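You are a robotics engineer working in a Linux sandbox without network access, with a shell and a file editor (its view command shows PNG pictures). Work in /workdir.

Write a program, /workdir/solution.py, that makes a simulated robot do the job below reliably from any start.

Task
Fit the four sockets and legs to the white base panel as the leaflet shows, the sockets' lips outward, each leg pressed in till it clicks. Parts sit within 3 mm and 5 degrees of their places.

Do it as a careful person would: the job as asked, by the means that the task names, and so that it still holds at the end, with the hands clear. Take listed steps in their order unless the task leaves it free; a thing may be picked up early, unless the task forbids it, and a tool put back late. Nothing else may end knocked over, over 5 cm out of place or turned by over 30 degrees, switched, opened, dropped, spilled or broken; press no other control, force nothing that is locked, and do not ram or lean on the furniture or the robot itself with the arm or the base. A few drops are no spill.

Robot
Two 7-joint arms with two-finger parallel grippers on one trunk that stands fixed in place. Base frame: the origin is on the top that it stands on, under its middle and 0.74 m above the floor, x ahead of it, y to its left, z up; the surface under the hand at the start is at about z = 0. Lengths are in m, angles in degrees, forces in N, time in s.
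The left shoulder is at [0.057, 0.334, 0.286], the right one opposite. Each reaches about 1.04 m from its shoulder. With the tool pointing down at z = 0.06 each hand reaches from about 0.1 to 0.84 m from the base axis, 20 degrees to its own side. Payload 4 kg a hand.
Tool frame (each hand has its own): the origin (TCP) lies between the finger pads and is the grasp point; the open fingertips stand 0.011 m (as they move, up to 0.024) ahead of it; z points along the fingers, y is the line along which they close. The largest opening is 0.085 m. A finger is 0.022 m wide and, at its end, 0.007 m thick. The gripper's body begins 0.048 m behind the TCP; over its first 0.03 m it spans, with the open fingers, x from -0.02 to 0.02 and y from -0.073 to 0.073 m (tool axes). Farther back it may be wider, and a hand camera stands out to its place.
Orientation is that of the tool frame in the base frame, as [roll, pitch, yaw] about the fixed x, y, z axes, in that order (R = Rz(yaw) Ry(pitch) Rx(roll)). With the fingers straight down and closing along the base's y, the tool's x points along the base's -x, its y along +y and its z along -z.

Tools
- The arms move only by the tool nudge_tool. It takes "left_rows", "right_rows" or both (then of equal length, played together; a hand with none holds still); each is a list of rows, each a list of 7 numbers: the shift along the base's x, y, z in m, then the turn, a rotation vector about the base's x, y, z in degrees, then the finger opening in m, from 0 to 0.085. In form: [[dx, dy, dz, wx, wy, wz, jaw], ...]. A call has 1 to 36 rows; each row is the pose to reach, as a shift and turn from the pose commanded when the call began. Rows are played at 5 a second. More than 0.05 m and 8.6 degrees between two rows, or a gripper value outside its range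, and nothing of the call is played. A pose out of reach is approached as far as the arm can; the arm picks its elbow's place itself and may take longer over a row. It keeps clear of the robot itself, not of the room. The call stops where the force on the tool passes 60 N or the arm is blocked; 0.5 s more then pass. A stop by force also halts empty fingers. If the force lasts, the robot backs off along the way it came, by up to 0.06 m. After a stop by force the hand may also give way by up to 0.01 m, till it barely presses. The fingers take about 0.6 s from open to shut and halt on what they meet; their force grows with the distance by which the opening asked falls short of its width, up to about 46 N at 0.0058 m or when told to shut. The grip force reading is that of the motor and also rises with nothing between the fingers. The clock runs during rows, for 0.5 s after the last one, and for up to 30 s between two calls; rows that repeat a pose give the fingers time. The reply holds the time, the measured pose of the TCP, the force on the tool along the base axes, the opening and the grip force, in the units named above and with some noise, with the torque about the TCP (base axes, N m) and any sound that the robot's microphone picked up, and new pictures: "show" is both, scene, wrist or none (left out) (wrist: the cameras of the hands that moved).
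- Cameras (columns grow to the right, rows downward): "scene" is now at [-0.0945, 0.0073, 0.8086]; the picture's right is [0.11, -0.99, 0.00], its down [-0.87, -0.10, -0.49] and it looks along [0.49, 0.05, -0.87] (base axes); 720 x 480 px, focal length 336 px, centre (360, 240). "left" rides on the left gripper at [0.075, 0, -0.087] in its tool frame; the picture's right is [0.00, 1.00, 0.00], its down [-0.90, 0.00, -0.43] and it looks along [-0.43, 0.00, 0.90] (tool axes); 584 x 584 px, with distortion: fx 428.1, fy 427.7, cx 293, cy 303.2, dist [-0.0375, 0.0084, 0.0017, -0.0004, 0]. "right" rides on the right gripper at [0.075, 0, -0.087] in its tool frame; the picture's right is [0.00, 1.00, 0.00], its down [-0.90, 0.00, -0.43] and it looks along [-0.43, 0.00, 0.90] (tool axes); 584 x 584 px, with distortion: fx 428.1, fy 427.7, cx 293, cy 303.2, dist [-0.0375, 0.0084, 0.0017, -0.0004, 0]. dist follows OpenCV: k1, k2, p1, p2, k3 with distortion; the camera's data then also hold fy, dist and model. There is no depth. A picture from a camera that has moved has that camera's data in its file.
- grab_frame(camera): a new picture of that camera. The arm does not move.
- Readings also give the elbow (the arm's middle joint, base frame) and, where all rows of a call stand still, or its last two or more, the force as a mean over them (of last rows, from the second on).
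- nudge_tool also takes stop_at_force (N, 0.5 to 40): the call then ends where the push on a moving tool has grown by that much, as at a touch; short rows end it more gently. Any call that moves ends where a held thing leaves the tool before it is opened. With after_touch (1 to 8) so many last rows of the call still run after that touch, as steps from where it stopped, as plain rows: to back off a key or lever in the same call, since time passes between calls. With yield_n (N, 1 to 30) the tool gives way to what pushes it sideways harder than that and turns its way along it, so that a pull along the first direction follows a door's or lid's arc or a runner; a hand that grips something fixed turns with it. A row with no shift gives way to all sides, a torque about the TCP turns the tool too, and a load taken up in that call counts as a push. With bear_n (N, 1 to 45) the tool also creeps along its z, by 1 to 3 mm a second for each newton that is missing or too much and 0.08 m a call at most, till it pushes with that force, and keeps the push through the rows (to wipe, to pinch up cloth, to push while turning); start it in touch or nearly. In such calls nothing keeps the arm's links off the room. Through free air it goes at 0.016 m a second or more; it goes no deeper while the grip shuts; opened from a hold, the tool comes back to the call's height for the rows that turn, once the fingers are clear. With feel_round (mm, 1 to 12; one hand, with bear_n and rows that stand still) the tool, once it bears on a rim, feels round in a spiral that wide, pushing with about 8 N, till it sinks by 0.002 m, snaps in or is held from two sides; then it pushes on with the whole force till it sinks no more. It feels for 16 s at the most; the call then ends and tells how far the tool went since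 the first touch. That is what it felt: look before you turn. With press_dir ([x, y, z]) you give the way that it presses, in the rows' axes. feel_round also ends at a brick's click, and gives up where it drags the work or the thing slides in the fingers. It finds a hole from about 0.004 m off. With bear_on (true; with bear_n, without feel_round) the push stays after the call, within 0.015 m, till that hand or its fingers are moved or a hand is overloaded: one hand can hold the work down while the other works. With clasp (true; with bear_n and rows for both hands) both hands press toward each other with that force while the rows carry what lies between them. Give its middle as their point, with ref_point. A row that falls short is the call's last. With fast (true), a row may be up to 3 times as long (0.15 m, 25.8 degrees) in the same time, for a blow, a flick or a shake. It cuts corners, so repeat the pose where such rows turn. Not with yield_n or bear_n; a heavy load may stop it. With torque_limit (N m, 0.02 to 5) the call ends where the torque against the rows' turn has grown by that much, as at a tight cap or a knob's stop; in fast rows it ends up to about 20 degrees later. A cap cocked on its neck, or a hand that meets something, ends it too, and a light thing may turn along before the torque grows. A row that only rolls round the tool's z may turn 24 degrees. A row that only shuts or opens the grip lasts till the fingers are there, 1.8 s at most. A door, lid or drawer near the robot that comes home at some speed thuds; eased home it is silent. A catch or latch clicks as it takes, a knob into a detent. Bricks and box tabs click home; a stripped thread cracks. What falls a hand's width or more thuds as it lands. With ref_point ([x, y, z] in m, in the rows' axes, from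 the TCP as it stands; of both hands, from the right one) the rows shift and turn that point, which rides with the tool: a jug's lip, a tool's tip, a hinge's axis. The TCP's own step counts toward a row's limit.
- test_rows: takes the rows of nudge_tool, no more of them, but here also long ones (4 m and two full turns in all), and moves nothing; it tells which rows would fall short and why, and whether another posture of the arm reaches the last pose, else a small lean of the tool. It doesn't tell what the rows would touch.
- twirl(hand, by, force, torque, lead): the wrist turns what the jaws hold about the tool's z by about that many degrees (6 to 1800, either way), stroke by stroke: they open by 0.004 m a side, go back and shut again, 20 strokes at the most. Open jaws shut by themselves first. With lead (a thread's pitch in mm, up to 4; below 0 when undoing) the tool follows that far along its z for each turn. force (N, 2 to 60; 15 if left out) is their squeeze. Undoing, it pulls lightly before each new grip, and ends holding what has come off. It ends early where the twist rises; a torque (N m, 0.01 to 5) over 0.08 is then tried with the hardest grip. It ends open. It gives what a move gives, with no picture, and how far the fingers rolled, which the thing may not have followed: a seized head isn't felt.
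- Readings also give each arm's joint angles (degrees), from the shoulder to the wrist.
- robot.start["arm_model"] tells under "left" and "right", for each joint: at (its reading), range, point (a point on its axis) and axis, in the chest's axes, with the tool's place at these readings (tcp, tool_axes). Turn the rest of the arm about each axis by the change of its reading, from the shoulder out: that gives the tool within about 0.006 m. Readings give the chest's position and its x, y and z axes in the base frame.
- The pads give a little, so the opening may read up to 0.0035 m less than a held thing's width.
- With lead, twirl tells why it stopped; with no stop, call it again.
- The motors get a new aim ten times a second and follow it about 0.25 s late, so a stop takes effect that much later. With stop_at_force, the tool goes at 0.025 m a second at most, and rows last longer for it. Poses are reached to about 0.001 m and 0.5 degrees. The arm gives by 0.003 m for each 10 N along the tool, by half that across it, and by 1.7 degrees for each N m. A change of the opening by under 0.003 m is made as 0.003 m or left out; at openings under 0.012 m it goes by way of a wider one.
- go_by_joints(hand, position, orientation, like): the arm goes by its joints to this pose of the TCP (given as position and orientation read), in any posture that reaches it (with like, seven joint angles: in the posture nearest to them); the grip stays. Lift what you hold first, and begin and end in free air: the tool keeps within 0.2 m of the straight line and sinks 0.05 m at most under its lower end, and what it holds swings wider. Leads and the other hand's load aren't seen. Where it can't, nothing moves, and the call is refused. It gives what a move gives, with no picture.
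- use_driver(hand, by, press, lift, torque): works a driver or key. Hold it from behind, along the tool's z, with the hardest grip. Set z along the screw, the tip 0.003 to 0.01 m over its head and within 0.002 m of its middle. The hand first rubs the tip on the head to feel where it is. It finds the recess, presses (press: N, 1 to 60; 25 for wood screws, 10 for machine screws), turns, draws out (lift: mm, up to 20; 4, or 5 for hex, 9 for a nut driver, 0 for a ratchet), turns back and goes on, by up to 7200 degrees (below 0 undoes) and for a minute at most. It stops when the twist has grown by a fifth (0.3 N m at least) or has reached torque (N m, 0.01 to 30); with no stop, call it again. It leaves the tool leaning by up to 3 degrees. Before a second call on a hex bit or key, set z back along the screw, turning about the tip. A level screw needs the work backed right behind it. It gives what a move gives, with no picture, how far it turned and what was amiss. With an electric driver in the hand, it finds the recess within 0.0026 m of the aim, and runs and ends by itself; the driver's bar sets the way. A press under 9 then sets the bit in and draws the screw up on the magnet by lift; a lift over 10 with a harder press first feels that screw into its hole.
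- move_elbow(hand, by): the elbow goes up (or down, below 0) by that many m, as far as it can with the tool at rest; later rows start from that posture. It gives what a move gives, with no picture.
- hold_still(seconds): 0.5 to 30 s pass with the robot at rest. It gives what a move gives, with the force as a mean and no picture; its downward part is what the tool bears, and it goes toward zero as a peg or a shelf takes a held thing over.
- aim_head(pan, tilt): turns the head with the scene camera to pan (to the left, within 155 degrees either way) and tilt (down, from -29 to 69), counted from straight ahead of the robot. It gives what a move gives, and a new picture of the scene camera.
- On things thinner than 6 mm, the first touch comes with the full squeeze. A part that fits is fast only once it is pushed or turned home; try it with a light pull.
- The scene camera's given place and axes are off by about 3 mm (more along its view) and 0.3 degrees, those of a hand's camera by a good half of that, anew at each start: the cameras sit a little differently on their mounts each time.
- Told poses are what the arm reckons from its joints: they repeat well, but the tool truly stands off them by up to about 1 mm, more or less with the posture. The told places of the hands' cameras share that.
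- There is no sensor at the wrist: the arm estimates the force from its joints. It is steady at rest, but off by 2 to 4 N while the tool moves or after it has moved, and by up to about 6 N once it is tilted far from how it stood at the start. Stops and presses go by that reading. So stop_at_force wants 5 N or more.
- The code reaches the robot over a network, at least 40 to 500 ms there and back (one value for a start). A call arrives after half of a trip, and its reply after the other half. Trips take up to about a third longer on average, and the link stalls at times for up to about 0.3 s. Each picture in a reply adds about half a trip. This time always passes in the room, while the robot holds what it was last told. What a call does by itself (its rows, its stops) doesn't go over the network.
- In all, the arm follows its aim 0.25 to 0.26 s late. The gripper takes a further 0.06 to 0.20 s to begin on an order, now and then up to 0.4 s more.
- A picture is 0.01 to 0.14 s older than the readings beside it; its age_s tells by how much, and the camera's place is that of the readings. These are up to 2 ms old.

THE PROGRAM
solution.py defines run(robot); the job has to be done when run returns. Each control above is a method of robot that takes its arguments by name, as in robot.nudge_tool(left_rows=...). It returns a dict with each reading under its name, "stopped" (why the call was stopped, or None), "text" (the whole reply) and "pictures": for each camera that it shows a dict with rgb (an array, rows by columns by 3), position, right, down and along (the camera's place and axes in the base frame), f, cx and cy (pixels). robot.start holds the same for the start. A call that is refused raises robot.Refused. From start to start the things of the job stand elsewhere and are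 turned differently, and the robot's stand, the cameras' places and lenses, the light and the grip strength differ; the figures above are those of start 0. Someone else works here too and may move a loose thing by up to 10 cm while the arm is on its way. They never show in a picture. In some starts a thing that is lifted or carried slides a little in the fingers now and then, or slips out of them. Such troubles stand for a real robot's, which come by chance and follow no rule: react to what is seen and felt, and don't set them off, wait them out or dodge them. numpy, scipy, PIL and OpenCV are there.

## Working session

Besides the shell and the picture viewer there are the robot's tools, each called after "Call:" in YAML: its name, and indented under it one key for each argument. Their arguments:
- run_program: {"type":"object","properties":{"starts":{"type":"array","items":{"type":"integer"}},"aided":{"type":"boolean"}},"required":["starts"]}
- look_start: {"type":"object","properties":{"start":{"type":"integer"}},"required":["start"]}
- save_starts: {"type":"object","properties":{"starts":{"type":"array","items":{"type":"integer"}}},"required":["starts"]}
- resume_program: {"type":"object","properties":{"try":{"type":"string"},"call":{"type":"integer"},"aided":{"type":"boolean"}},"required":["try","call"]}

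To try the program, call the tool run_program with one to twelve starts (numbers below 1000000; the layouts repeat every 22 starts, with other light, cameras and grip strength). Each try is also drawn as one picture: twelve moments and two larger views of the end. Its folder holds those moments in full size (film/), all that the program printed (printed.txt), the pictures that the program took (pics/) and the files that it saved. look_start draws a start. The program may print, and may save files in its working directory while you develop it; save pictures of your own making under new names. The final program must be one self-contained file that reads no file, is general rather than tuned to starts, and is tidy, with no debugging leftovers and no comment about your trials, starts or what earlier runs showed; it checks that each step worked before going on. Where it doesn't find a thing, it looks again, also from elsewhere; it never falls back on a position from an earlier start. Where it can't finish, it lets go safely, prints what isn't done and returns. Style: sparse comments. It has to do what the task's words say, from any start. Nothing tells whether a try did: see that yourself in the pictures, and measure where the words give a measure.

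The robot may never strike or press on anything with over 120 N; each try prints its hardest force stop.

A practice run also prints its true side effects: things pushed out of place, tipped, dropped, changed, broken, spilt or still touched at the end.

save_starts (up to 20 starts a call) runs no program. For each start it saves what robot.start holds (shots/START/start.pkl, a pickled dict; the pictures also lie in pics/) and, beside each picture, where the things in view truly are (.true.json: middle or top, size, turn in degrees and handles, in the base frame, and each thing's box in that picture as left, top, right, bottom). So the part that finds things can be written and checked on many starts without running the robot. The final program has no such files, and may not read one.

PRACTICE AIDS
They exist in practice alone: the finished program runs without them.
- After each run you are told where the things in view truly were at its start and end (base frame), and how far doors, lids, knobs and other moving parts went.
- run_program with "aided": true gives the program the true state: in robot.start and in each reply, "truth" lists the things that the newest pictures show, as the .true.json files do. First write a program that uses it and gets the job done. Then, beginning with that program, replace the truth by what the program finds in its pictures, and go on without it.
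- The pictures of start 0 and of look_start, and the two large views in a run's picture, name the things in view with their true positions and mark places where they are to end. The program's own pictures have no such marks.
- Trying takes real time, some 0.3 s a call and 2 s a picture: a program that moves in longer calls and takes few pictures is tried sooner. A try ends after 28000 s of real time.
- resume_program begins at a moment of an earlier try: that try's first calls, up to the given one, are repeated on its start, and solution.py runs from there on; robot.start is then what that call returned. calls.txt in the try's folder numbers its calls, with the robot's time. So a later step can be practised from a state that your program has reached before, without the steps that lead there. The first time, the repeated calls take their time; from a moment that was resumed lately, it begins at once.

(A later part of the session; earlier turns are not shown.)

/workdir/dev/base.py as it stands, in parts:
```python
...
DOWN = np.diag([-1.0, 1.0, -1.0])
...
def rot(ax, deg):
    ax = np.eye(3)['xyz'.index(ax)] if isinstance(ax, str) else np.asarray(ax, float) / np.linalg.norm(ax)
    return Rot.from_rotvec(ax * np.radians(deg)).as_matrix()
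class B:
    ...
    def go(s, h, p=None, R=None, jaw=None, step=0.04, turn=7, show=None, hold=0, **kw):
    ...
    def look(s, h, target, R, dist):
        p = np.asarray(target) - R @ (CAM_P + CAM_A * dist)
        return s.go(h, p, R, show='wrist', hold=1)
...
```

Call:
run_program:
  starts: [0]
  aided: true

```text
start 0: the program ran to its end; ended at 81 s after 33 calls; force stops 0; side effects: none; picture: runs/005_start0/film.png
truly, at the start (base frame, m): cabinet base panel middle [0.465, 0.0, 0.009], turned 90.0 degrees; leg socket middle [0.46, -0.445, 0.034], turned 35.0 degrees; leg socket middle [0.346, -0.291, 0.021], turned 19.0 degrees; leg socket middle [0.422, 0.269, 0.035], turned -128.0 degrees; leg socket middle [0.364, 0.43, 0.03], turned -111.0 degrees; plinth leg middle [0.579, -0.383, 0.041], turned 103.0 degrees; plinth leg middle [0.558, -0.296, 0.041], turned 103.0 degrees; plinth leg middle [0.55, 0.295, 0.041], turned 90.0 degrees; plinth leg middle [0.55, 0.385, 0.041], turned 90.0 degrees; leg parts board middle [0.5, -0.356, 0.02], turned 103.0 degrees; leg parts board middle [0.48, 0.34, 0.02], turned 90.0 degrees; leg leaflet middle [0.172, 0.011, 0.133], turned 92.0 degrees
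truly, at the end (base frame, m): cabinet base panel middle [0.465, 0.0, 0.009], turned 90.0 degrees; leg socket middle [0.46, -0.445, 0.034], turned 35.0 degrees; leg socket middle [0.346, -0.291, 0.021], turned 19.0 degrees; leg socket middle [0.422, 0.269, 0.035], turned -128.0 degrees; leg socket middle [0.364, 0.43, 0.03], turned -111.0 degrees; plinth leg middle [0.579, -0.383, 0.041], turned 103.0 degrees; plinth leg middle [0.558, -0.296, 0.041], turned 103.0 degrees; plinth leg middle [0.55, 0.295, 0.041], turned 90.0 degrees; plinth leg middle [0.55, 0.385, 0.041], turned 90.0 degrees; leg parts board middle [0.48, 0.34, 0.02], turned 90.0 degrees; leg leaflet middle [0.172, 0.011, 0.133], turned 92.0 degrees; leg parts board middle [0.5, -0.356, 0.02], turned 103.0 degrees
8, 15.8, 51.0, 61.5] F [-0.1, 0.7, -1.4] gap 0.0851 t 36.8
go left [0.55   0.3246 0.1204] err [-0.4  1.  -0.4] [-0.2   0.45 -0.21] stop None q [-38.4, 47.9, -41.5, 89.8, 5.6, 54.5, 93.4] F [1.2, -0.1, 0.7] gap 0.0851 t 38.6
go left [0.5496 0.3256 0.17  ] err [ 0.  -0.9  0.5] [-0.1 -0.2  0.2] stop None q [-18.0, 35.2, -29.7, 89.1, 19.1, 60.6, 73.2] F [0.3, 1.4, -1.2] gap 0.0851 t 40.4
go left [0.55   0.2386 0.1164] err [-0.2 -0.3 -0.4] [ 0.3 -0.   0. ] stop None q [18.4, 47.2, -14.9, 82.0, 38.6, 73.6, 41.3] F [1.3, 0.9, 0.5] gap 0.0851 t 42.3
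go left [0.5498 0.2383 0.17  ] err [-0.2 -0.4  0.7] [-0.  -0.3 -0.4] stop None q [-7.4, 36.1, -29.4, 87.4, 19.3, 61.3, 63.8] F [2.4, 1.2, -0.8] gap 0.0851 t 44.1
go left [0.5796 0.295  0.1204] err [ 0.7  0.7 -0.2] [0.27 0.2  0.17] stop None q [-12.3, 65.3, -46.2, 50.6, 32.8, 100.6, 157.3] F [1.2, 0.3, 0.6] gap 0.0851 t 47.8
go left [0.5803 0.2957 0.17  ] err [-0.2  0.3  0.2] [-0.2  0.2  0.2] stop None q [-13.6, 39.3, -29.9, 81.7, 20.2, 64.6, 70.3] F [-0.3, 0.4, -1.8] gap 0.0851 t 51.4
go left [0.5076 0.295  0.1251] err [-0.9 -0.3 -0.5] [-0.19 -0.3  -0.27] stop None q [-25.0, 29.2, -41.2, 121.6, 58.3, 25.6, 119.7] F [0.9, 0.7, -0.9] gap 0.0851 t 55.1
go left [0.5067 0.2947 0.17  ] err [0.9 0.1 0.6] [-0.2  0.1 -0. ] stop None q [-16.5, 30.9, -30.9, 97.0, 18.0, 57.3, 69.3] F [2.0, 0.7, -1.6] gap 0.0851 t 58.7
go left [0.5995 0.295  0.1321] err [-0.4 -0.3 -0.3] [-0.09  0.1   0.03] stop None q [1.2, 56.1, -4.6, 52.5, 2.2, 91.6, -4.7] F [0.9, 0.6, -0.8] gap 0.0851 t 62.4
go left [0.5991 0.2947 0.17  ] err [0.4 0.1 0.3] [-0. -0.  0.] stop None q [-12.2, 41.4, -29.0, 77.4, 20.4, 66.4, 71.2] F [1.1, -0.1, -0.7] gap 0.0851 t 66.0
go left [0.38   0.1897 0.0774] err [-0.6  0.5 -0.1] [ 0.3  -0.18  0.08] stop None q [-30.9, 38.8, -45.4, 128.6, 6.3, 18.7, 77.3] F [1.7, 1.6, 0.1] gap 0.0851 t 68.4
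go left [0.3794 0.1902 0.17  ] err [-0.1 -0.3  0.1] [-0.5  0.2 -0. ] stop None q [-3.5, 19.5, -33.7, 115.3, 13.5, 49.1, 52.3] F [1.2, 1.2, 0.5] gap 0.0851 t 70.0
go left [0.3818 0.16   0.0844] err [ 0.9  0.3 -1. ] [-0.  -0.4  0. ] stop None q [-5.7, 37.4, -47.9, 118.9, 42.8, 42.1, 110.1] F [-0.3, 1.0, 0.1] gap 0.0851 t 73.7
go left [0.3827 0.1603 0.17  ] err [-0.7 -0.1  0.8] [ 0.  -0.2  0.1] stop None q [2.8, 20.9, -32.4, 112.8, 14.7, 50.1, 47.1] F [1.2, 0.6, -1.8] gap 0.0851 t 77.1
go left [0.3782 0.16   0.0844] err [ 0.4 -0.1 -0.1] [-0.4  0.   0. ] stop None q [23.9, 27.5, -4.9, 120.4, 3.6, 32.0, -31.3] F [0.9, 0.4, 0.0] gap 0.0851 t 80.6
```

```bash
cd /workdir && cat > dev/util.py <<'E'
import pickle,cv2,json,numpy as np
from scipy.spatial.transform import Rotation as Rot
def proj(p,X):
    X=np.atleast_2d(X)-p['position']
    x=X@p['right']/(X@p['along']); y=X@p['down']/(X@p['along'])
    if 'dist' in p:
        k1,k2,p1,p2,k3=p['dist']; r=x*x+y*y; g=1+r*(k1+r*(k2+r*k3))
        x,y=x*g+2*p1*x*y+p2*(r+2*x*x), y*g+p1*(r+2*y*y)+2*p2*x*y
    return np.c_[p['cx']+p['f']*x,p['cy']+p.get('fy',p['f'])*y]
def gam(im,g=0.55): return (255*(im/255.)**g).astype(np.uint8)
def grid(ims,n):
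    ims=list(ims)
    while len(ims)%n: ims.append(ims[0]*0)
    return np.vstack([np.hstack(ims[i:i+n]) for i in range(0,len(ims),n)])
def crop(im,c,h,s):
    M=np.array([[s,0,-(c[0]-h)*s],[0,s,-(c[1]-h)*s]],float)
    return cv2.warpAffine(im,M,(int(2*h*s),)*2,flags=cv2.INTER_CUBIC)
def save(n,im): cv2.imwrite('/workdir/v/'+n,np.ascontiguousarray(im[...,::-1]) if im.ndim==3 else im)
def loadpic(path):
    p={k:(np.array(v) if isinstance(v,list) else v) for k,v in json.load(open(path[:-4]+'.json')).items()}
    p['rgb']=cv2.imread(path)[...,::-1].copy(); return p
E
python3 - <<'E'
import sys; sys.path.insert(0,'/workdir/dev')
from util import *
L=pickle.load(open('/workdir/runs/005_start0/log.pkl','rb'))
P=[l['pictures']['left'] for l in L]
save('a.png',grid([crop(gam(p['rgb']),(293,303),125,2) for p in P[:8]],3))
save('b.png',grid([crop(gam(p['rgb']),(293,303),160,1.5) for p in P[8:]],3))
E
```

```text
(no output)
```

View /workdir/v/a.png

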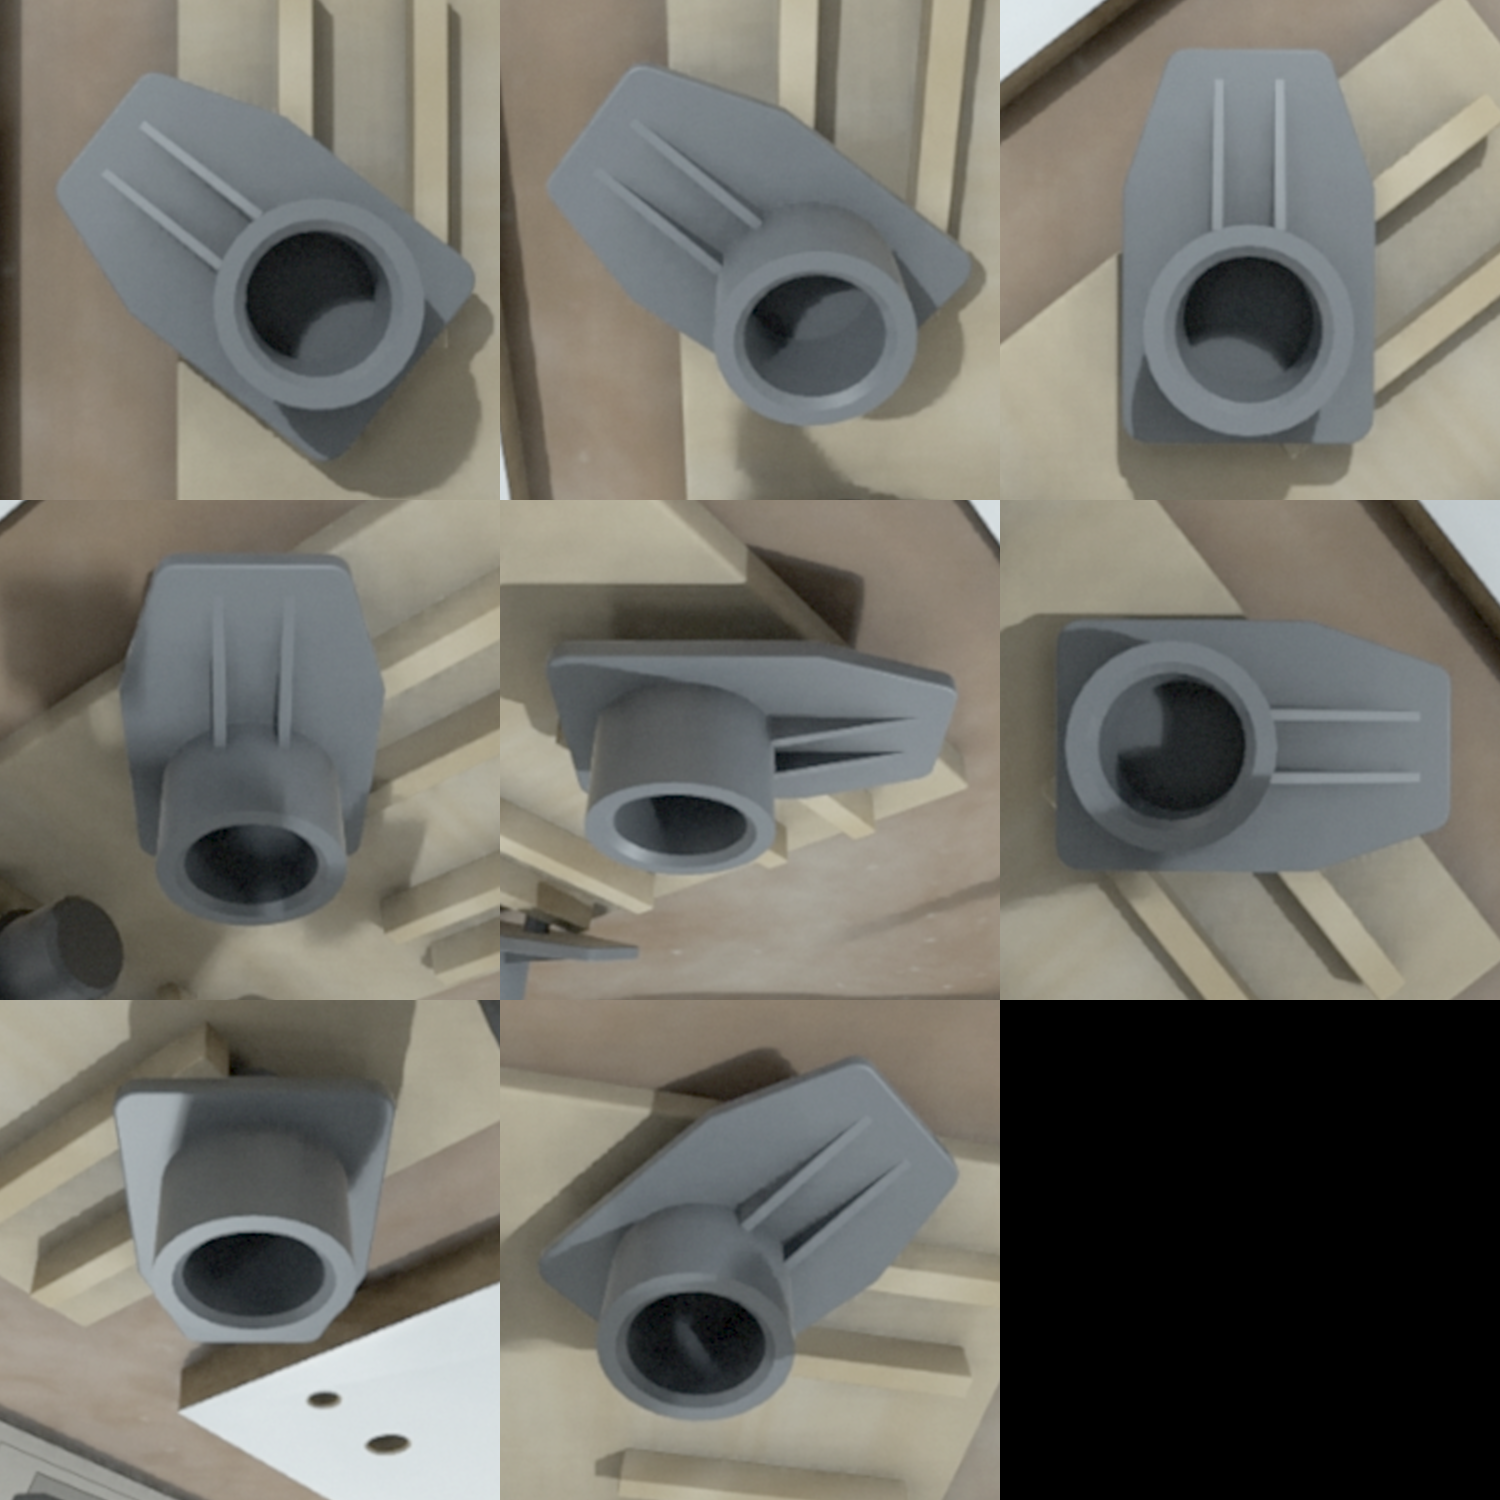

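View /workdir/v/b.png

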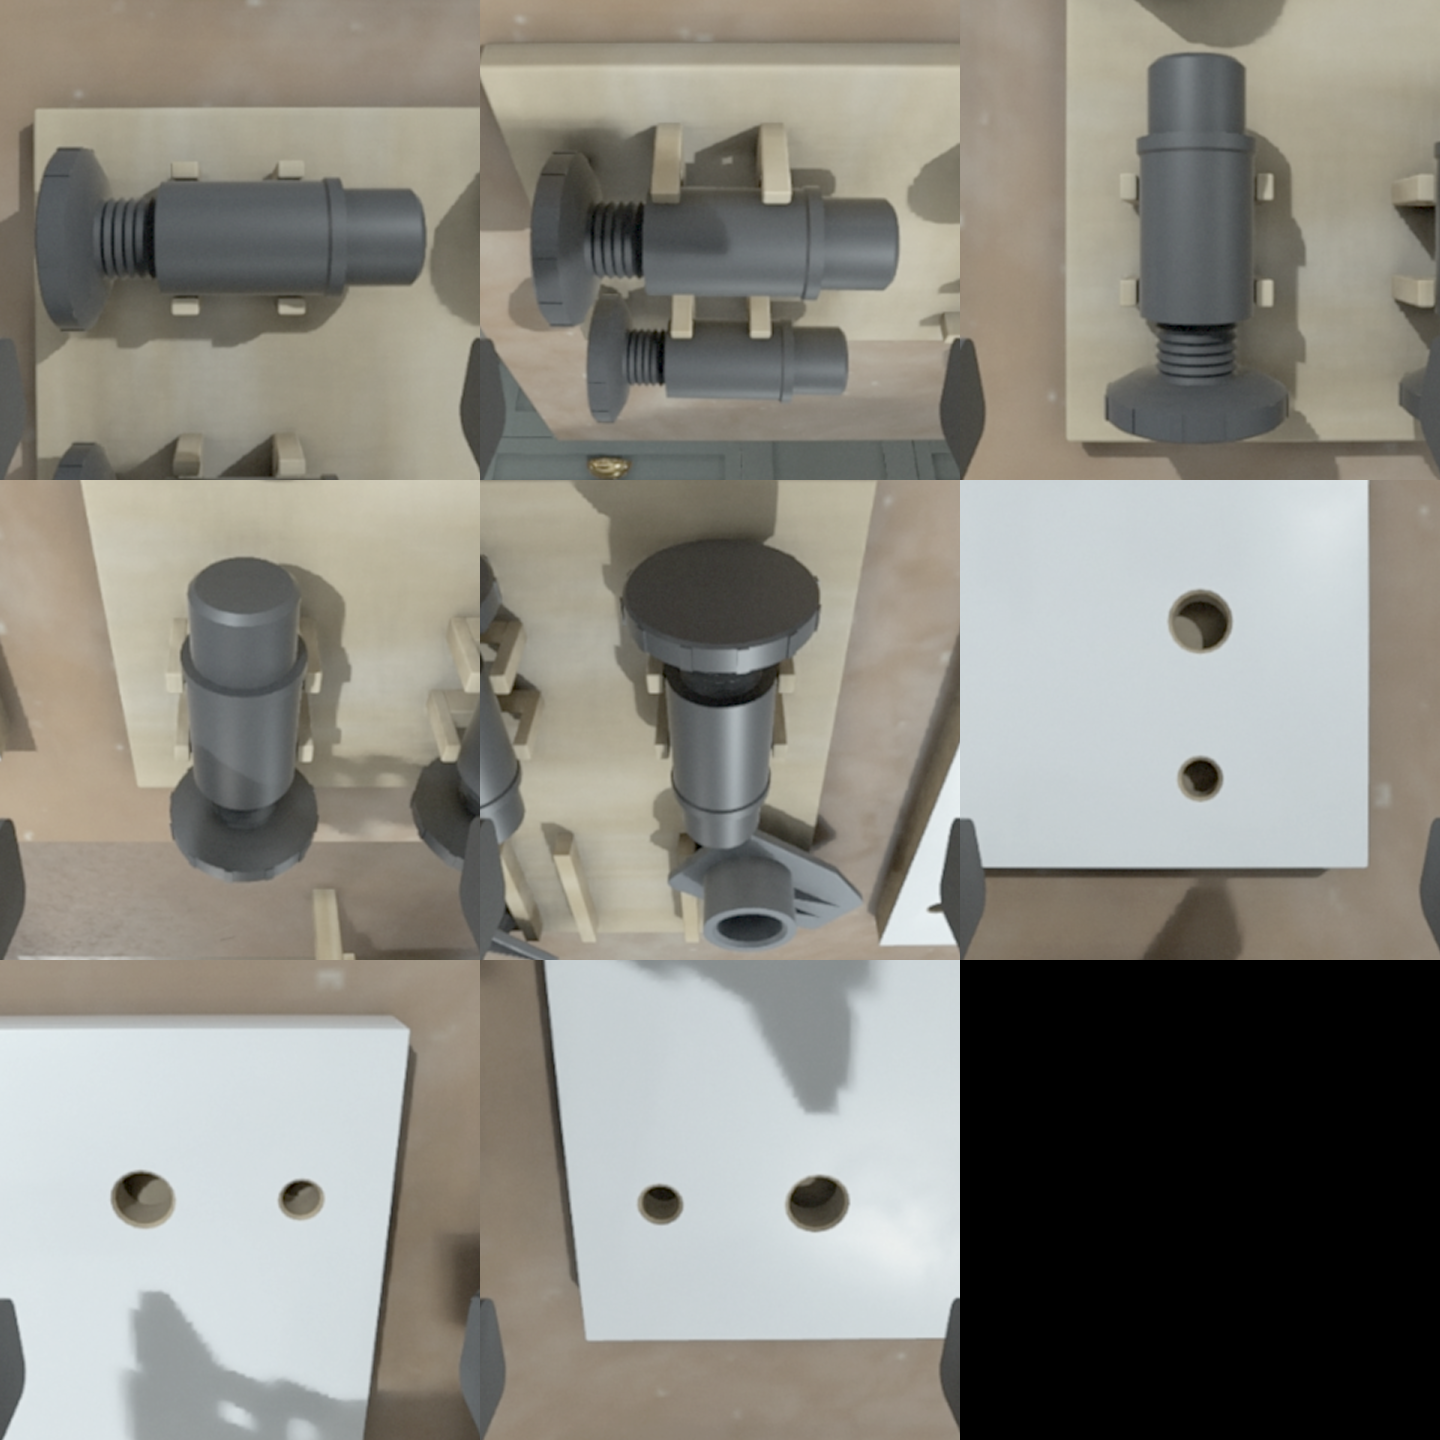

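```bash
cd /workdir && cat >> dev/util.py <<'E'
def ray(p,uv):
    uv=np.atleast_2d(np.array(uv,float))
    K=np.array([[p['f'],0,p['cx']],[0,p.get('fy',p['f']),p['cy']],[0,0,1]])
    n=cv2.undistortPoints(uv[:,None],K,np.array(p.get('dist',np.zeros(5)),float))[:,0]
    return n[:,:1]*p['right']+n[:,1:]*p['down']+p['along']
def back(p,uv,z):
    d=ray(p,uv); return p['position']+d*((z-p['position'][2])/d[:,2:])
E
python3 - <<'E'
import sys; sys.path.insert(0,'/workdir/dev')
from util import *
np.set_printoptions(precision=4,suppress=True)
L=pickle.load(open('/workdir/runs/005_start0/log.pkl','rb'))
P=[l['pictures']['left'] for l in L]
print(back(P[2],[292.5,343],.056), back(P[0],[168+319/2,178+304/2],.056), back(P[5],[168+171/2,178+246/2],.056))
for p in P[13:]:
    g=p['rgb'][...,2]
    n,lab,st,c=cv2.connectedComponentsWithStats((g<120).astype(np.uint8))
    for i in range(1,n):
        if 300<st[i,4]<2500:
            cnt=max(cv2.findContours((lab==i).astype(np.uint8),cv2.RETR_EXTERNAL,cv2.CHAIN_APPROX_NONE)[0],key=len)[:,0]
            X=back(p,cnt,.018); m=X.mean(0); print(m,np.linalg.norm(X-m,axis=1).mean())
    print()
for l in L[:3]:
    p=l['pictures']['left']; R=Rot.from_euler('xyz',l['left_orientation'],degrees=True).as_matrix()
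    print(R.T@(p['position']-l['left_position']),R.T@p['right'],R.T@p['down'],R.T@p['along'])
E
```

```text
[[0.4319 0.2811 0.056 ]] [[0.4326 0.2812 0.056 ]] [[0.432  0.2801 0.056 ]]
[0.3798 0.1334 0.018 ] 0.008339713027121783
[0.3799 0.1752 0.018 ] 0.0058919818968181685

[0.381  0.1333 0.018 ] 0.00820928664716705
[0.3811 0.1752 0.018 ] 0.005754862349108285
[0.5499 0.133  0.018 ] 0.007821027699614926

[0.3796 0.1326 0.018 ] 0.008227715474844194
[0.3796 0.1744 0.018 ] 0.005849092113687714

[ 0.0751 -0.0009 -0.0876] [-0.0026  1.      0.    ] [-0.9029 -0.0022 -0.4299] [-0.4299 -0.0012  0.9029]
[ 0.0746 -0.0009 -0.0878] [-0.0019  1.      0.    ] [-0.9029 -0.0017 -0.43  ] [-0.43   -0.0008  0.9029]
[ 0.0759 -0.0007 -0.0874] [-0.0016  1.      0.0002] [-0.903  -0.0012 -0.4294] [-0.4295 -0.0009  0.903 ]
```

```bash
cd /workdir && cat dev/base.py > solution.py; cat >> solution.py <<'E'
def extra(r):
    skip = ('left_', 'right_', 'chest', 'head', 'clock', 'left joints', 'right joints', 'pictures')
    print('   ', [l for l in r['text'].split('\n') if not l.startswith(skip)], r['left_position'], r['left_torque'], r['left_grip_force'])
def run(robot):
    b = B(robot)
    b.go('right', [0.45, -0.3, 0.3], rot('z', 90) @ DOWN)
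    R = rot('z', 52) @ DOWN
    b.go('left', [0.4322, 0.2807, 0.11], R, jaw=0.066, show='wrist')
    b.go('left', [0.4322, 0.2807, 0.055], R, step=.015, show='wrist')
    extra(b.go('left', [0.4322, 0.2807, 0.055], R, jaw=0.0, hold=4, show='wrist'))
    extra(b.go('left', [0.4322, 0.2807, 0.1], R, step=.015, show='wrist'))
    R = rot('z', 180) @ DOWN
    extra(b.go('left', [0.46, 0.1, 0.15], R, show='wrist'))
    b.look('right', [0.48, 0.1, 0.125], rot('z', 90) @ rot('y', -64) @ DOWN, 0.21)
    b.look('right', [0.48, 0.1, 0.115], rot('z', 90) @ rot('y', -75) @ DOWN, 0.21)
    b.go('right', [0.45, -0.3, 0.3], rot('z', 90) @ DOWN)
    R = rot('z', 270) @ DOWN
    extra(b.go('left', [0.38, 0.133, 0.09], R, show='wrist'))
    extra(b.go('left', [0.38, 0.133, 0.064], R, step=.015, show='wrist'))
    extra(b.go('left', [0.38, 0.133, 0.064], R))
    for z in (0.06, 0.057, 0.054, 0.051, 0.048, 0.045, .042):
        extra(b.go('left', [0.38, 0.133, z], R, step=.002, stop_at_force=25))
    print([t for t in robot.grab_frame(camera='left').get('truth', []) if 'socket' in t['name']])
    extra(b.go('left', None, R, jaw=.07, hold=3, show='wrist'))
    b.go('left', [0.38, 0.133, 0.12], R, show='wrist')
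    b.go('left', [0.5, 0.2, 0.2], rot('z', 135) @ DOWN)
    R = rot('y', 20) @ DOWN
    F = np.array([0.5985, 0.295, 0.041])
    b.go('left', F - R[:, 2] * .08, R, jaw=.075, show='wrist')
    b.go('left', F - R[:, 2] * .002, R, step=.015, show='wrist')
    extra(b.go('left', F - R[:, 2] * .002, R, jaw=0, hold=4, show='wrist'))
    extra(b.go('left', F + [0, 0, .05], R, step=.015, show='wrist'))
    R2 = rot('z', -60) @ rot('y', -70) @ DOWN
    extra(b.go('left', [0.5, 0.2, 0.22], R2, show='both'))
    extra(b.go('left', [0.38, 0.133, 0.16], R2, show='both'))
    b.save()
E
```

```text
(no output)
```

Call:
run_program:
  starts: [0]
  aided: true

```text
start 0: the program ran to its end; ended at 62 s after 29 calls; force stops 1, the hardest at 62 N; side effects: lg leg2 is still touched; picture: runs/006_start0/film.png
truly, at the start (base frame, m): cabinet base panel middle [0.465, 0.0, 0.009], turned 90.0 degrees; leg socket middle [0.46, -0.445, 0.034], turned 35.0 degrees; leg socket middle [0.346, -0.291, 0.021], turned 19.0 degrees; leg socket middle [0.422, 0.269, 0.035], turned -128.0 degrees; leg socket middle [0.364, 0.43, 0.03], turned -111.0 degrees; plinth leg middle [0.579, -0.383, 0.041], turned 103.0 degrees; plinth leg middle [0.558, -0.296, 0.041], turned 103.0 degrees; plinth leg middle [0.55, 0.295, 0.041], turned 90.0 degrees; plinth leg middle [0.55, 0.385, 0.041], turned 90.0 degrees; leg parts board middle [0.5, -0.356, 0.02], turned 103.0 degrees; leg parts board middle [0.48, 0.34, 0.02], turned 90.0 degrees; leg leaflet middle [0.172, 0.011, 0.133], turned 92.0 degrees
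truly, at the end (base frame, m): cabinet base panel middle [0.465, 0.0, 0.009], turned 90.0 degrees; leg socket middle [0.46, -0.445, 0.034], turned 35.0 degrees; leg socket middle [0.346, -0.291, 0.021], turned 19.0 degrees; leg socket middle [0.386, 0.145, 0.039], turned 90.0 degrees; leg socket middle [0.364, 0.43, 0.03], turned -111.0 degrees; plinth leg middle [0.579, -0.383, 0.041], turned 103.0 degrees; plinth leg middle [0.558, -0.296, 0.041], turned 103.0 degrees; plinth leg middle [0.422, 0.156, 0.13], turned 29.0 degrees; plinth leg middle [0.55, 0.385, 0.041], turned 90.0 degrees; leg parts board middle [0.48, 0.34, 0.02], turned 90.0 degrees; leg leaflet middle [0.172, 0.011, 0.133], turned 92.0 degrees; leg parts board middle [0.5, -0.356, 0.02], turned 103.0 degrees
ket', 'centre': [0.346, -0.291, 0.021], 'size': [0.091, 0.058, 0.042], 'yaw': 19.0, 'tilt': 5, 'foot_top_z': [-0.002, 0.045]}, {'name': 'leg socket', 'centre': [0.386, 0.145, 0.039], 'size': [0.091, 0.058, 0.042], 'yaw': 90.0, 'tilt': 0, 'foot_top_z': [0.018, 0.06]}, {'name': 'leg socket', 'centre': [0.364, 0.43, 0.03], 'size': [0.091, 0.058, 0.042], 'yaw': -111.0, 'tilt': 26, 'foot_top_z': [-0.011, 0.071]}]
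go left [0.3856 0.1303 0.0564] err [ 0.3 -0.1 -0.1] [0.1 0.2 0.1] stop None q [41.1, 33.1, 13.6, 118.0, -14.6, 30.7, -107.1] F [-0.1, 1.1, 0.2] gap 0.0703 t 38.3
    ['stops so far: 1, the hardest at 62 N'] [0.3859, 0.1302, 0.0563] [-0.18, -0.11, -0.02] 0.0
go left [0.38  0.133 0.12 ] err [ 0.3 -0.2  0.7] [-0.1  0.1  0.1] stop None q [44.4, 24.5, 17.3, 115.9, -10.9, 41.1, -110.4] F [0.5, 0.8, -1.4] gap 0.0703 t 39.5
go left [0.5 0.2 0.2] err [-0.2  0.3 -0.7] [-0.   -0.14 -0.3 ] stop None q [6.4, 27.0, -14.5, 93.2, 7.5, 60.6, 22.2] F [1.5, -0.3, 0.3] gap 0.0703 t 44.3
go left [0.6259 0.295  0.1162] err [-0.1 -0.5  0. ] [0.19 0.   0.13] stop None q [-8.6, 66.3, -40.5, 42.7, 31.2, 99.0, 162.0] F [2.1, 0.7, 1.5] gap 0.0752 t 49.2
go left [0.5992 0.295  0.0429] err [-0.5 -0.2 -0.3] [ 0.   0.1 -0.2] stop None q [-11.7, 67.8, -39.9, 56.0, 32.1, 86.4, 158.6] F [0.6, -0.3, -1.1] gap 0.0752 t 51.2
go left [0.5992 0.295  0.0429] err [0.5 0.4 0. ] [0.09 0.   0.27] stop None q [-11.7, 67.9, -39.8, 55.8, 32.0, 86.5, 158.3] F [0.8, 0.2, -0.7] gap 0.0528 t 53.0
    ['stops so far: 1, the hardest at 62 N'] [0.5997, 0.2954, 0.0429] [0.08, 0.13, 0.08] 45.9
go left [0.5985 0.295  0.091 ] err [-0.1 -0.4 -0.2] [ 0.09 -0.1  -0.23] stop None q [-11.6, 64.1, -40.7, 54.6, 30.7, 91.0, 159.0] F [1.0, -0.1, -1.7] gap 0.0528 t 54.6
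    ['stops so far: 1, the hardest at 62 N'] [0.5984, 0.2946, 0.0908] [0.12, 0.03, -0.05] 45.5
go left [0.5  0.2  0.22] err [-0.2 -1.1  0.7] [0.1  0.02 0.19] stop None q [-63.2, 105.3, -112.2, 129.6, 93.5, 47.0, 175.0] F [0.7, 1.5, -1.2] gap 0.0528 t 59.3
    ['stops so far: 1, the hardest at 62 N'] [0.4998, 0.1989, 0.2207] [-0.06, -0.13, -0.2] 45.3
go left [0.38  0.133 0.16 ] err [41.9 24.3 19.3] [-0.28 -0.12 -0.59] stop None q [-66.3, 93.0, -88.2, 145.1, 132.4, 27.7, 137.8] F [1.1, 0.3, 1.0] gap 0.0528 t 61.6
    ['left hand out of reach, approached as far as the arm can: row 3 (row 3: joint 4 at its end (1 is at the shoulder); short by 0.015 m and 0.0 degrees)', 'stops so far: 1, the hardest at 62 N'] [0.4219, 0.1573, 0.1793] [0.16, 0.21, -0.15] 45.4
```

```bash
cd /workdir && cut -c1-260 runs/006_start0/printed.txt | head -36; python3 - <<'E'
import sys; sys.path.insert(0,'/workdir/dev')
from util import *
L=pickle.load(open('/workdir/runs/006_start0/log.pkl','rb'))
P=[p for l in L for k,p in l['pictures'].items() if k!='scene']
print(len(P))
save('a.png',grid([cv2.resize(gam(p['rgb'],.7),(380,380),interpolation=cv2.INTER_AREA) for p in P],4))
E
```

```text
go right [ 0.45 -0.3   0.3 ] err [ 9.8 19.4 -5.5] [-2.00e-02 -1.00e-01 -2.18e+01] stop None q [-31.7, 67.2, -120.8, 91.4, 63.4, 117.5, 175.5] F [0.2, 1.1, -0.4] gap 0.0851 t 2.8
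go left [0.4322 0.2807 0.11  ] err [-0.2 -0.1 -0.3] [ 0.   0.  -0.1] stop None q [-23.1, 32.7, -42.9, 115.2, 31.9, 44.3, 89.1] F [1.3, 0.3, -1.8] gap 0.0665 t 5.1
go left [0.4322 0.2807 0.055 ] err [0.6 0.8 0.1] [ 0.04  0.22 -0.  ] stop None q [-18.2, 38.6, -36.2, 117.9, 38.8, 36.0, 83.4] F [-0.1, 0.3, -0.8] gap 0.0665 t 6.7
go left [0.4322 0.2807 0.055 ] err [-0.3 -0.3  0. ] [ 0.1 -0.2 -0. ] stop None q [-17.8, 38.2, -35.9, 118.5, 39.2, 35.3, 82.6] F [-0.1, 0.0, -0.6] gap 0.041 t 8.5
    [] [0.4319, 0.2804, 0.055] [-0.08, -0.05, 0.0] 45.6
go left [0.4322 0.2807 0.1   ] err [-0.7  0.2  0.4] [ 0.1 -0.2  0.1] stop None q [-22.2, 33.5, -41.7, 116.1, 33.2, 42.4, 87.8] F [0.6, 0.5, -0.6] gap 0.041 t 10.2
    [] [0.4315, 0.2809, 0.1004] [-0.08, -0.02, 0.06] 46.0
go left [0.46 0.1  0.15] err [ 0.5  0.  -0.4] [-0.  -0.2 -0.1] stop None q [24.6, 30.5, -7.7, 97.0, 5.0, 52.7, -34.1] F [0.6, 1.0, -0.9] gap 0.041 t 14.8
    [] [0.4605, 0.1, 0.1496] [-0.12, 0.14, -0.03] 45.3
go right [0.48   0.0011 0.1561] err [ -8.1 -99.5  49.6] [-22.51   4.3   -7.2 ] stop None q [-9.1, 110.2, -157.3, 110.7, 93.4, 117.4, 175.5] F [-0.5, -1.5, 2.1] gap 0.0851 t 17.5
go right [ 0.48   -0.003   0.1267] err [ -9.1 -92.9  77. ] [-32.67   5.08  -6.84] stop None q [-11.3, 110.1, -154.3, 111.1, 92.5, 113.8, 175.5] F [0.7, -1.2, 0.7] gap 0.0851 t 18.5
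go right [ 0.45 -0.3   0.3 ] err [ 13.4 145.3 -67.8] [29.96 -0.17 -6.4 ] stop None q [-17.7, 97.7, -147.5, 105.6, 81.5, 117.4, 175.4] F [-0.4, -0.5, 0.4] gap 0.0851 t 19.9
go left [0.38  0.133 0.09 ] err [ 0.  -0.4  0. ] [0.2 0.  0.5] stop None q [42.7, 28.2, 15.1, 117.7, -12.0, 35.6, -110.1] F [1.9, 0.1, -1.0] gap 0.041 t 23.2
    [] [0.38, 0.1326, 0.09] [0.0, 0.16, -0.03] 45.4
go left [0.38  0.133 0.064] err [0.4 0.3 0.1] [ 0.1 -0.  -0.1] stop None q [41.2, 31.5, 13.4, 119.0, -13.5, 30.9, -108.0] F [0.7, 1.5, -0.5] gap 0.041 t 24.4
    [] [0.3804, 0.1333, 0.0641] [-0.21, 0.12, -0.12] 45.6
go left [0.38  0.133 0.064] err [0.2 0.4 0.4] [ 0.1 -0.  -0.1] stop None q [41.3, 31.4, 13.4, 119.0, -13.4, 31.0, -108.0] F [0.8, 1.5, -0.5] gap 0.041 t 25.4
    [] [0.3802, 0.1334, 0.0644] [-0.2, 0.12, -0.12] 45.5
go left [0.38  0.133 0.06 ] err [-0.9 -1.   0.4] [-0.4  0.   0. ] stop None q [40.7, 31.8, 12.8, 119.5, -14.1, 29.9, -107.5] F [0.5, 0.7, 2.4] gap 0.041 t 26.8
    [] [0.3791, 0.132, 0.0604] [-0.06, 0.25, 0.0] 45.2
go left [0.38  0.133 0.057] err [ 0.5 -0.2  2.8] [0.5 0.  0. ] stop None q [41.7, 32.2, 13.7, 118.9, -13.4, 30.6, -108.4] F [-0.5, 0.3, 9.9] gap 0.041 t 27.9
    [] [0.3805, 0.1328, 0.0598] [0.07, 0.35, -0.02] 45.1
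go left [0.38  0.133 0.054] err [ 0.7 -0.4  4.7] [-0.2 -0.1  0. ] stop None q [40.8, 32.1, 13.0, 119.3, -14.1, 29.8, -107.5] F [-0.6, 1.3, 19.2] gap 0.041 t 29.2
    [] [0.3807, 0.1326, 0.0587] [0.21, 0.45, -0.08] 46.0
go left [0.38  0.133 0.051] err [ 0.9 -0.3  7.6] [-0.6 -0.   0. ] stop None q [40.1, 32.1, 12.5, 119.4, -14.5, 29.6, -106.8] F [-4.4, 2.4, 38.0] gap 0.041 t 30.9
    [] [0.3809, 0.1327, 0.0586] [0.06, 0.55, -0.14] 45.7
go left [0.38  0.133 0.048] err [ 6.1 -2.9  8.3] [-0.3 -0.5  0. ] stop None q [40.7, 32.8, 13.0, 118.7, -14.4, 29.3, -107.2] F [0.9, 2.7, 52.9] gap 0.041 t 32.8
    [] [0.3861, 0.1301, 0.0563] [-0.16, 0.33, 0.02] 46.0
go left [0.38  0.133 0.045] err [ 5.8 -2.9 11.4] [-0.2 -0.8  0. ] stop stopped in row 4 (left hand): the force on the tool passed its limit at 62 N (the readings are from after the stop); the commanded pose is now the measured one q [41.2, 32.7, 13.4, 119.0, -
    ['stops so far: 1, the hardest at 62 N', 'stopped in row 4 (left hand): the force on the tool passed its limit at 62 N (the readings are from after the stop); the commanded pose is now the measured one'] [0.3858, 0.1301, 0.0564] [-0.25, 0.06, 0.02] 45.9
go left [0.38  0.133 0.042] err [ 5.6 -2.7 14.4] [-0.3 -0.3  0.1] stop stopped in row 8 (left hand): the force on the tool changed by as much as was asked; the commanded pose now lies on the row's line, as far along as the tool got q [40.8, 32.8, 13.3, 118.7, 
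    ['stops so far: 1, the hardest at 62 N', "stopped in row 8 (left hand): the force on the tool changed by as much as was asked; the commanded pose now lies on the row's line, as far along as the tool got"] [0.3856, 0.1303, 0.0564] [-0.03, -0.11, -0.05] 45.8
[{'name': 'leg socket', 'centre': [0.46, -0.445, 0.034], 'size': [0.091, 0.058, 0.042], 'yaw': 35.0, 'tilt': 13, 'foot_top_z': [0.007, 0.062]}, {'name': 'leg socket', 'centre': [0.346, -0.291, 0.021], 'size': [0.091, 0.058, 0.042], 'yaw': 19.0, 'tilt': 5, 'foo
go left [0.3856 0.1303 0.0564] err [ 0.3 -0.1 -0.1] [0.1 0.2 0.1] stop None q [41.1, 33.1, 13.6, 118.0, -14.6, 30.7, -107.1] F [-0.1, 1.1, 0.2] gap 0.0703 t 38.3
    ['stops so far: 1, the hardest at 62 N'] [0.3859, 0.1302, 0.0563] [-0.18, -0.11, -0.02] 0.0
go left [0.38  0.133 0.12 ] err [ 0.3 -0.2  0.7] [-0.1  0.1  0.1] stop None q [44.4, 24.5, 17.3, 115.9, -10.9, 41.1, -110.4] F [0.5, 0.8, -1.4] gap 0.0703 t 39.5
17
```

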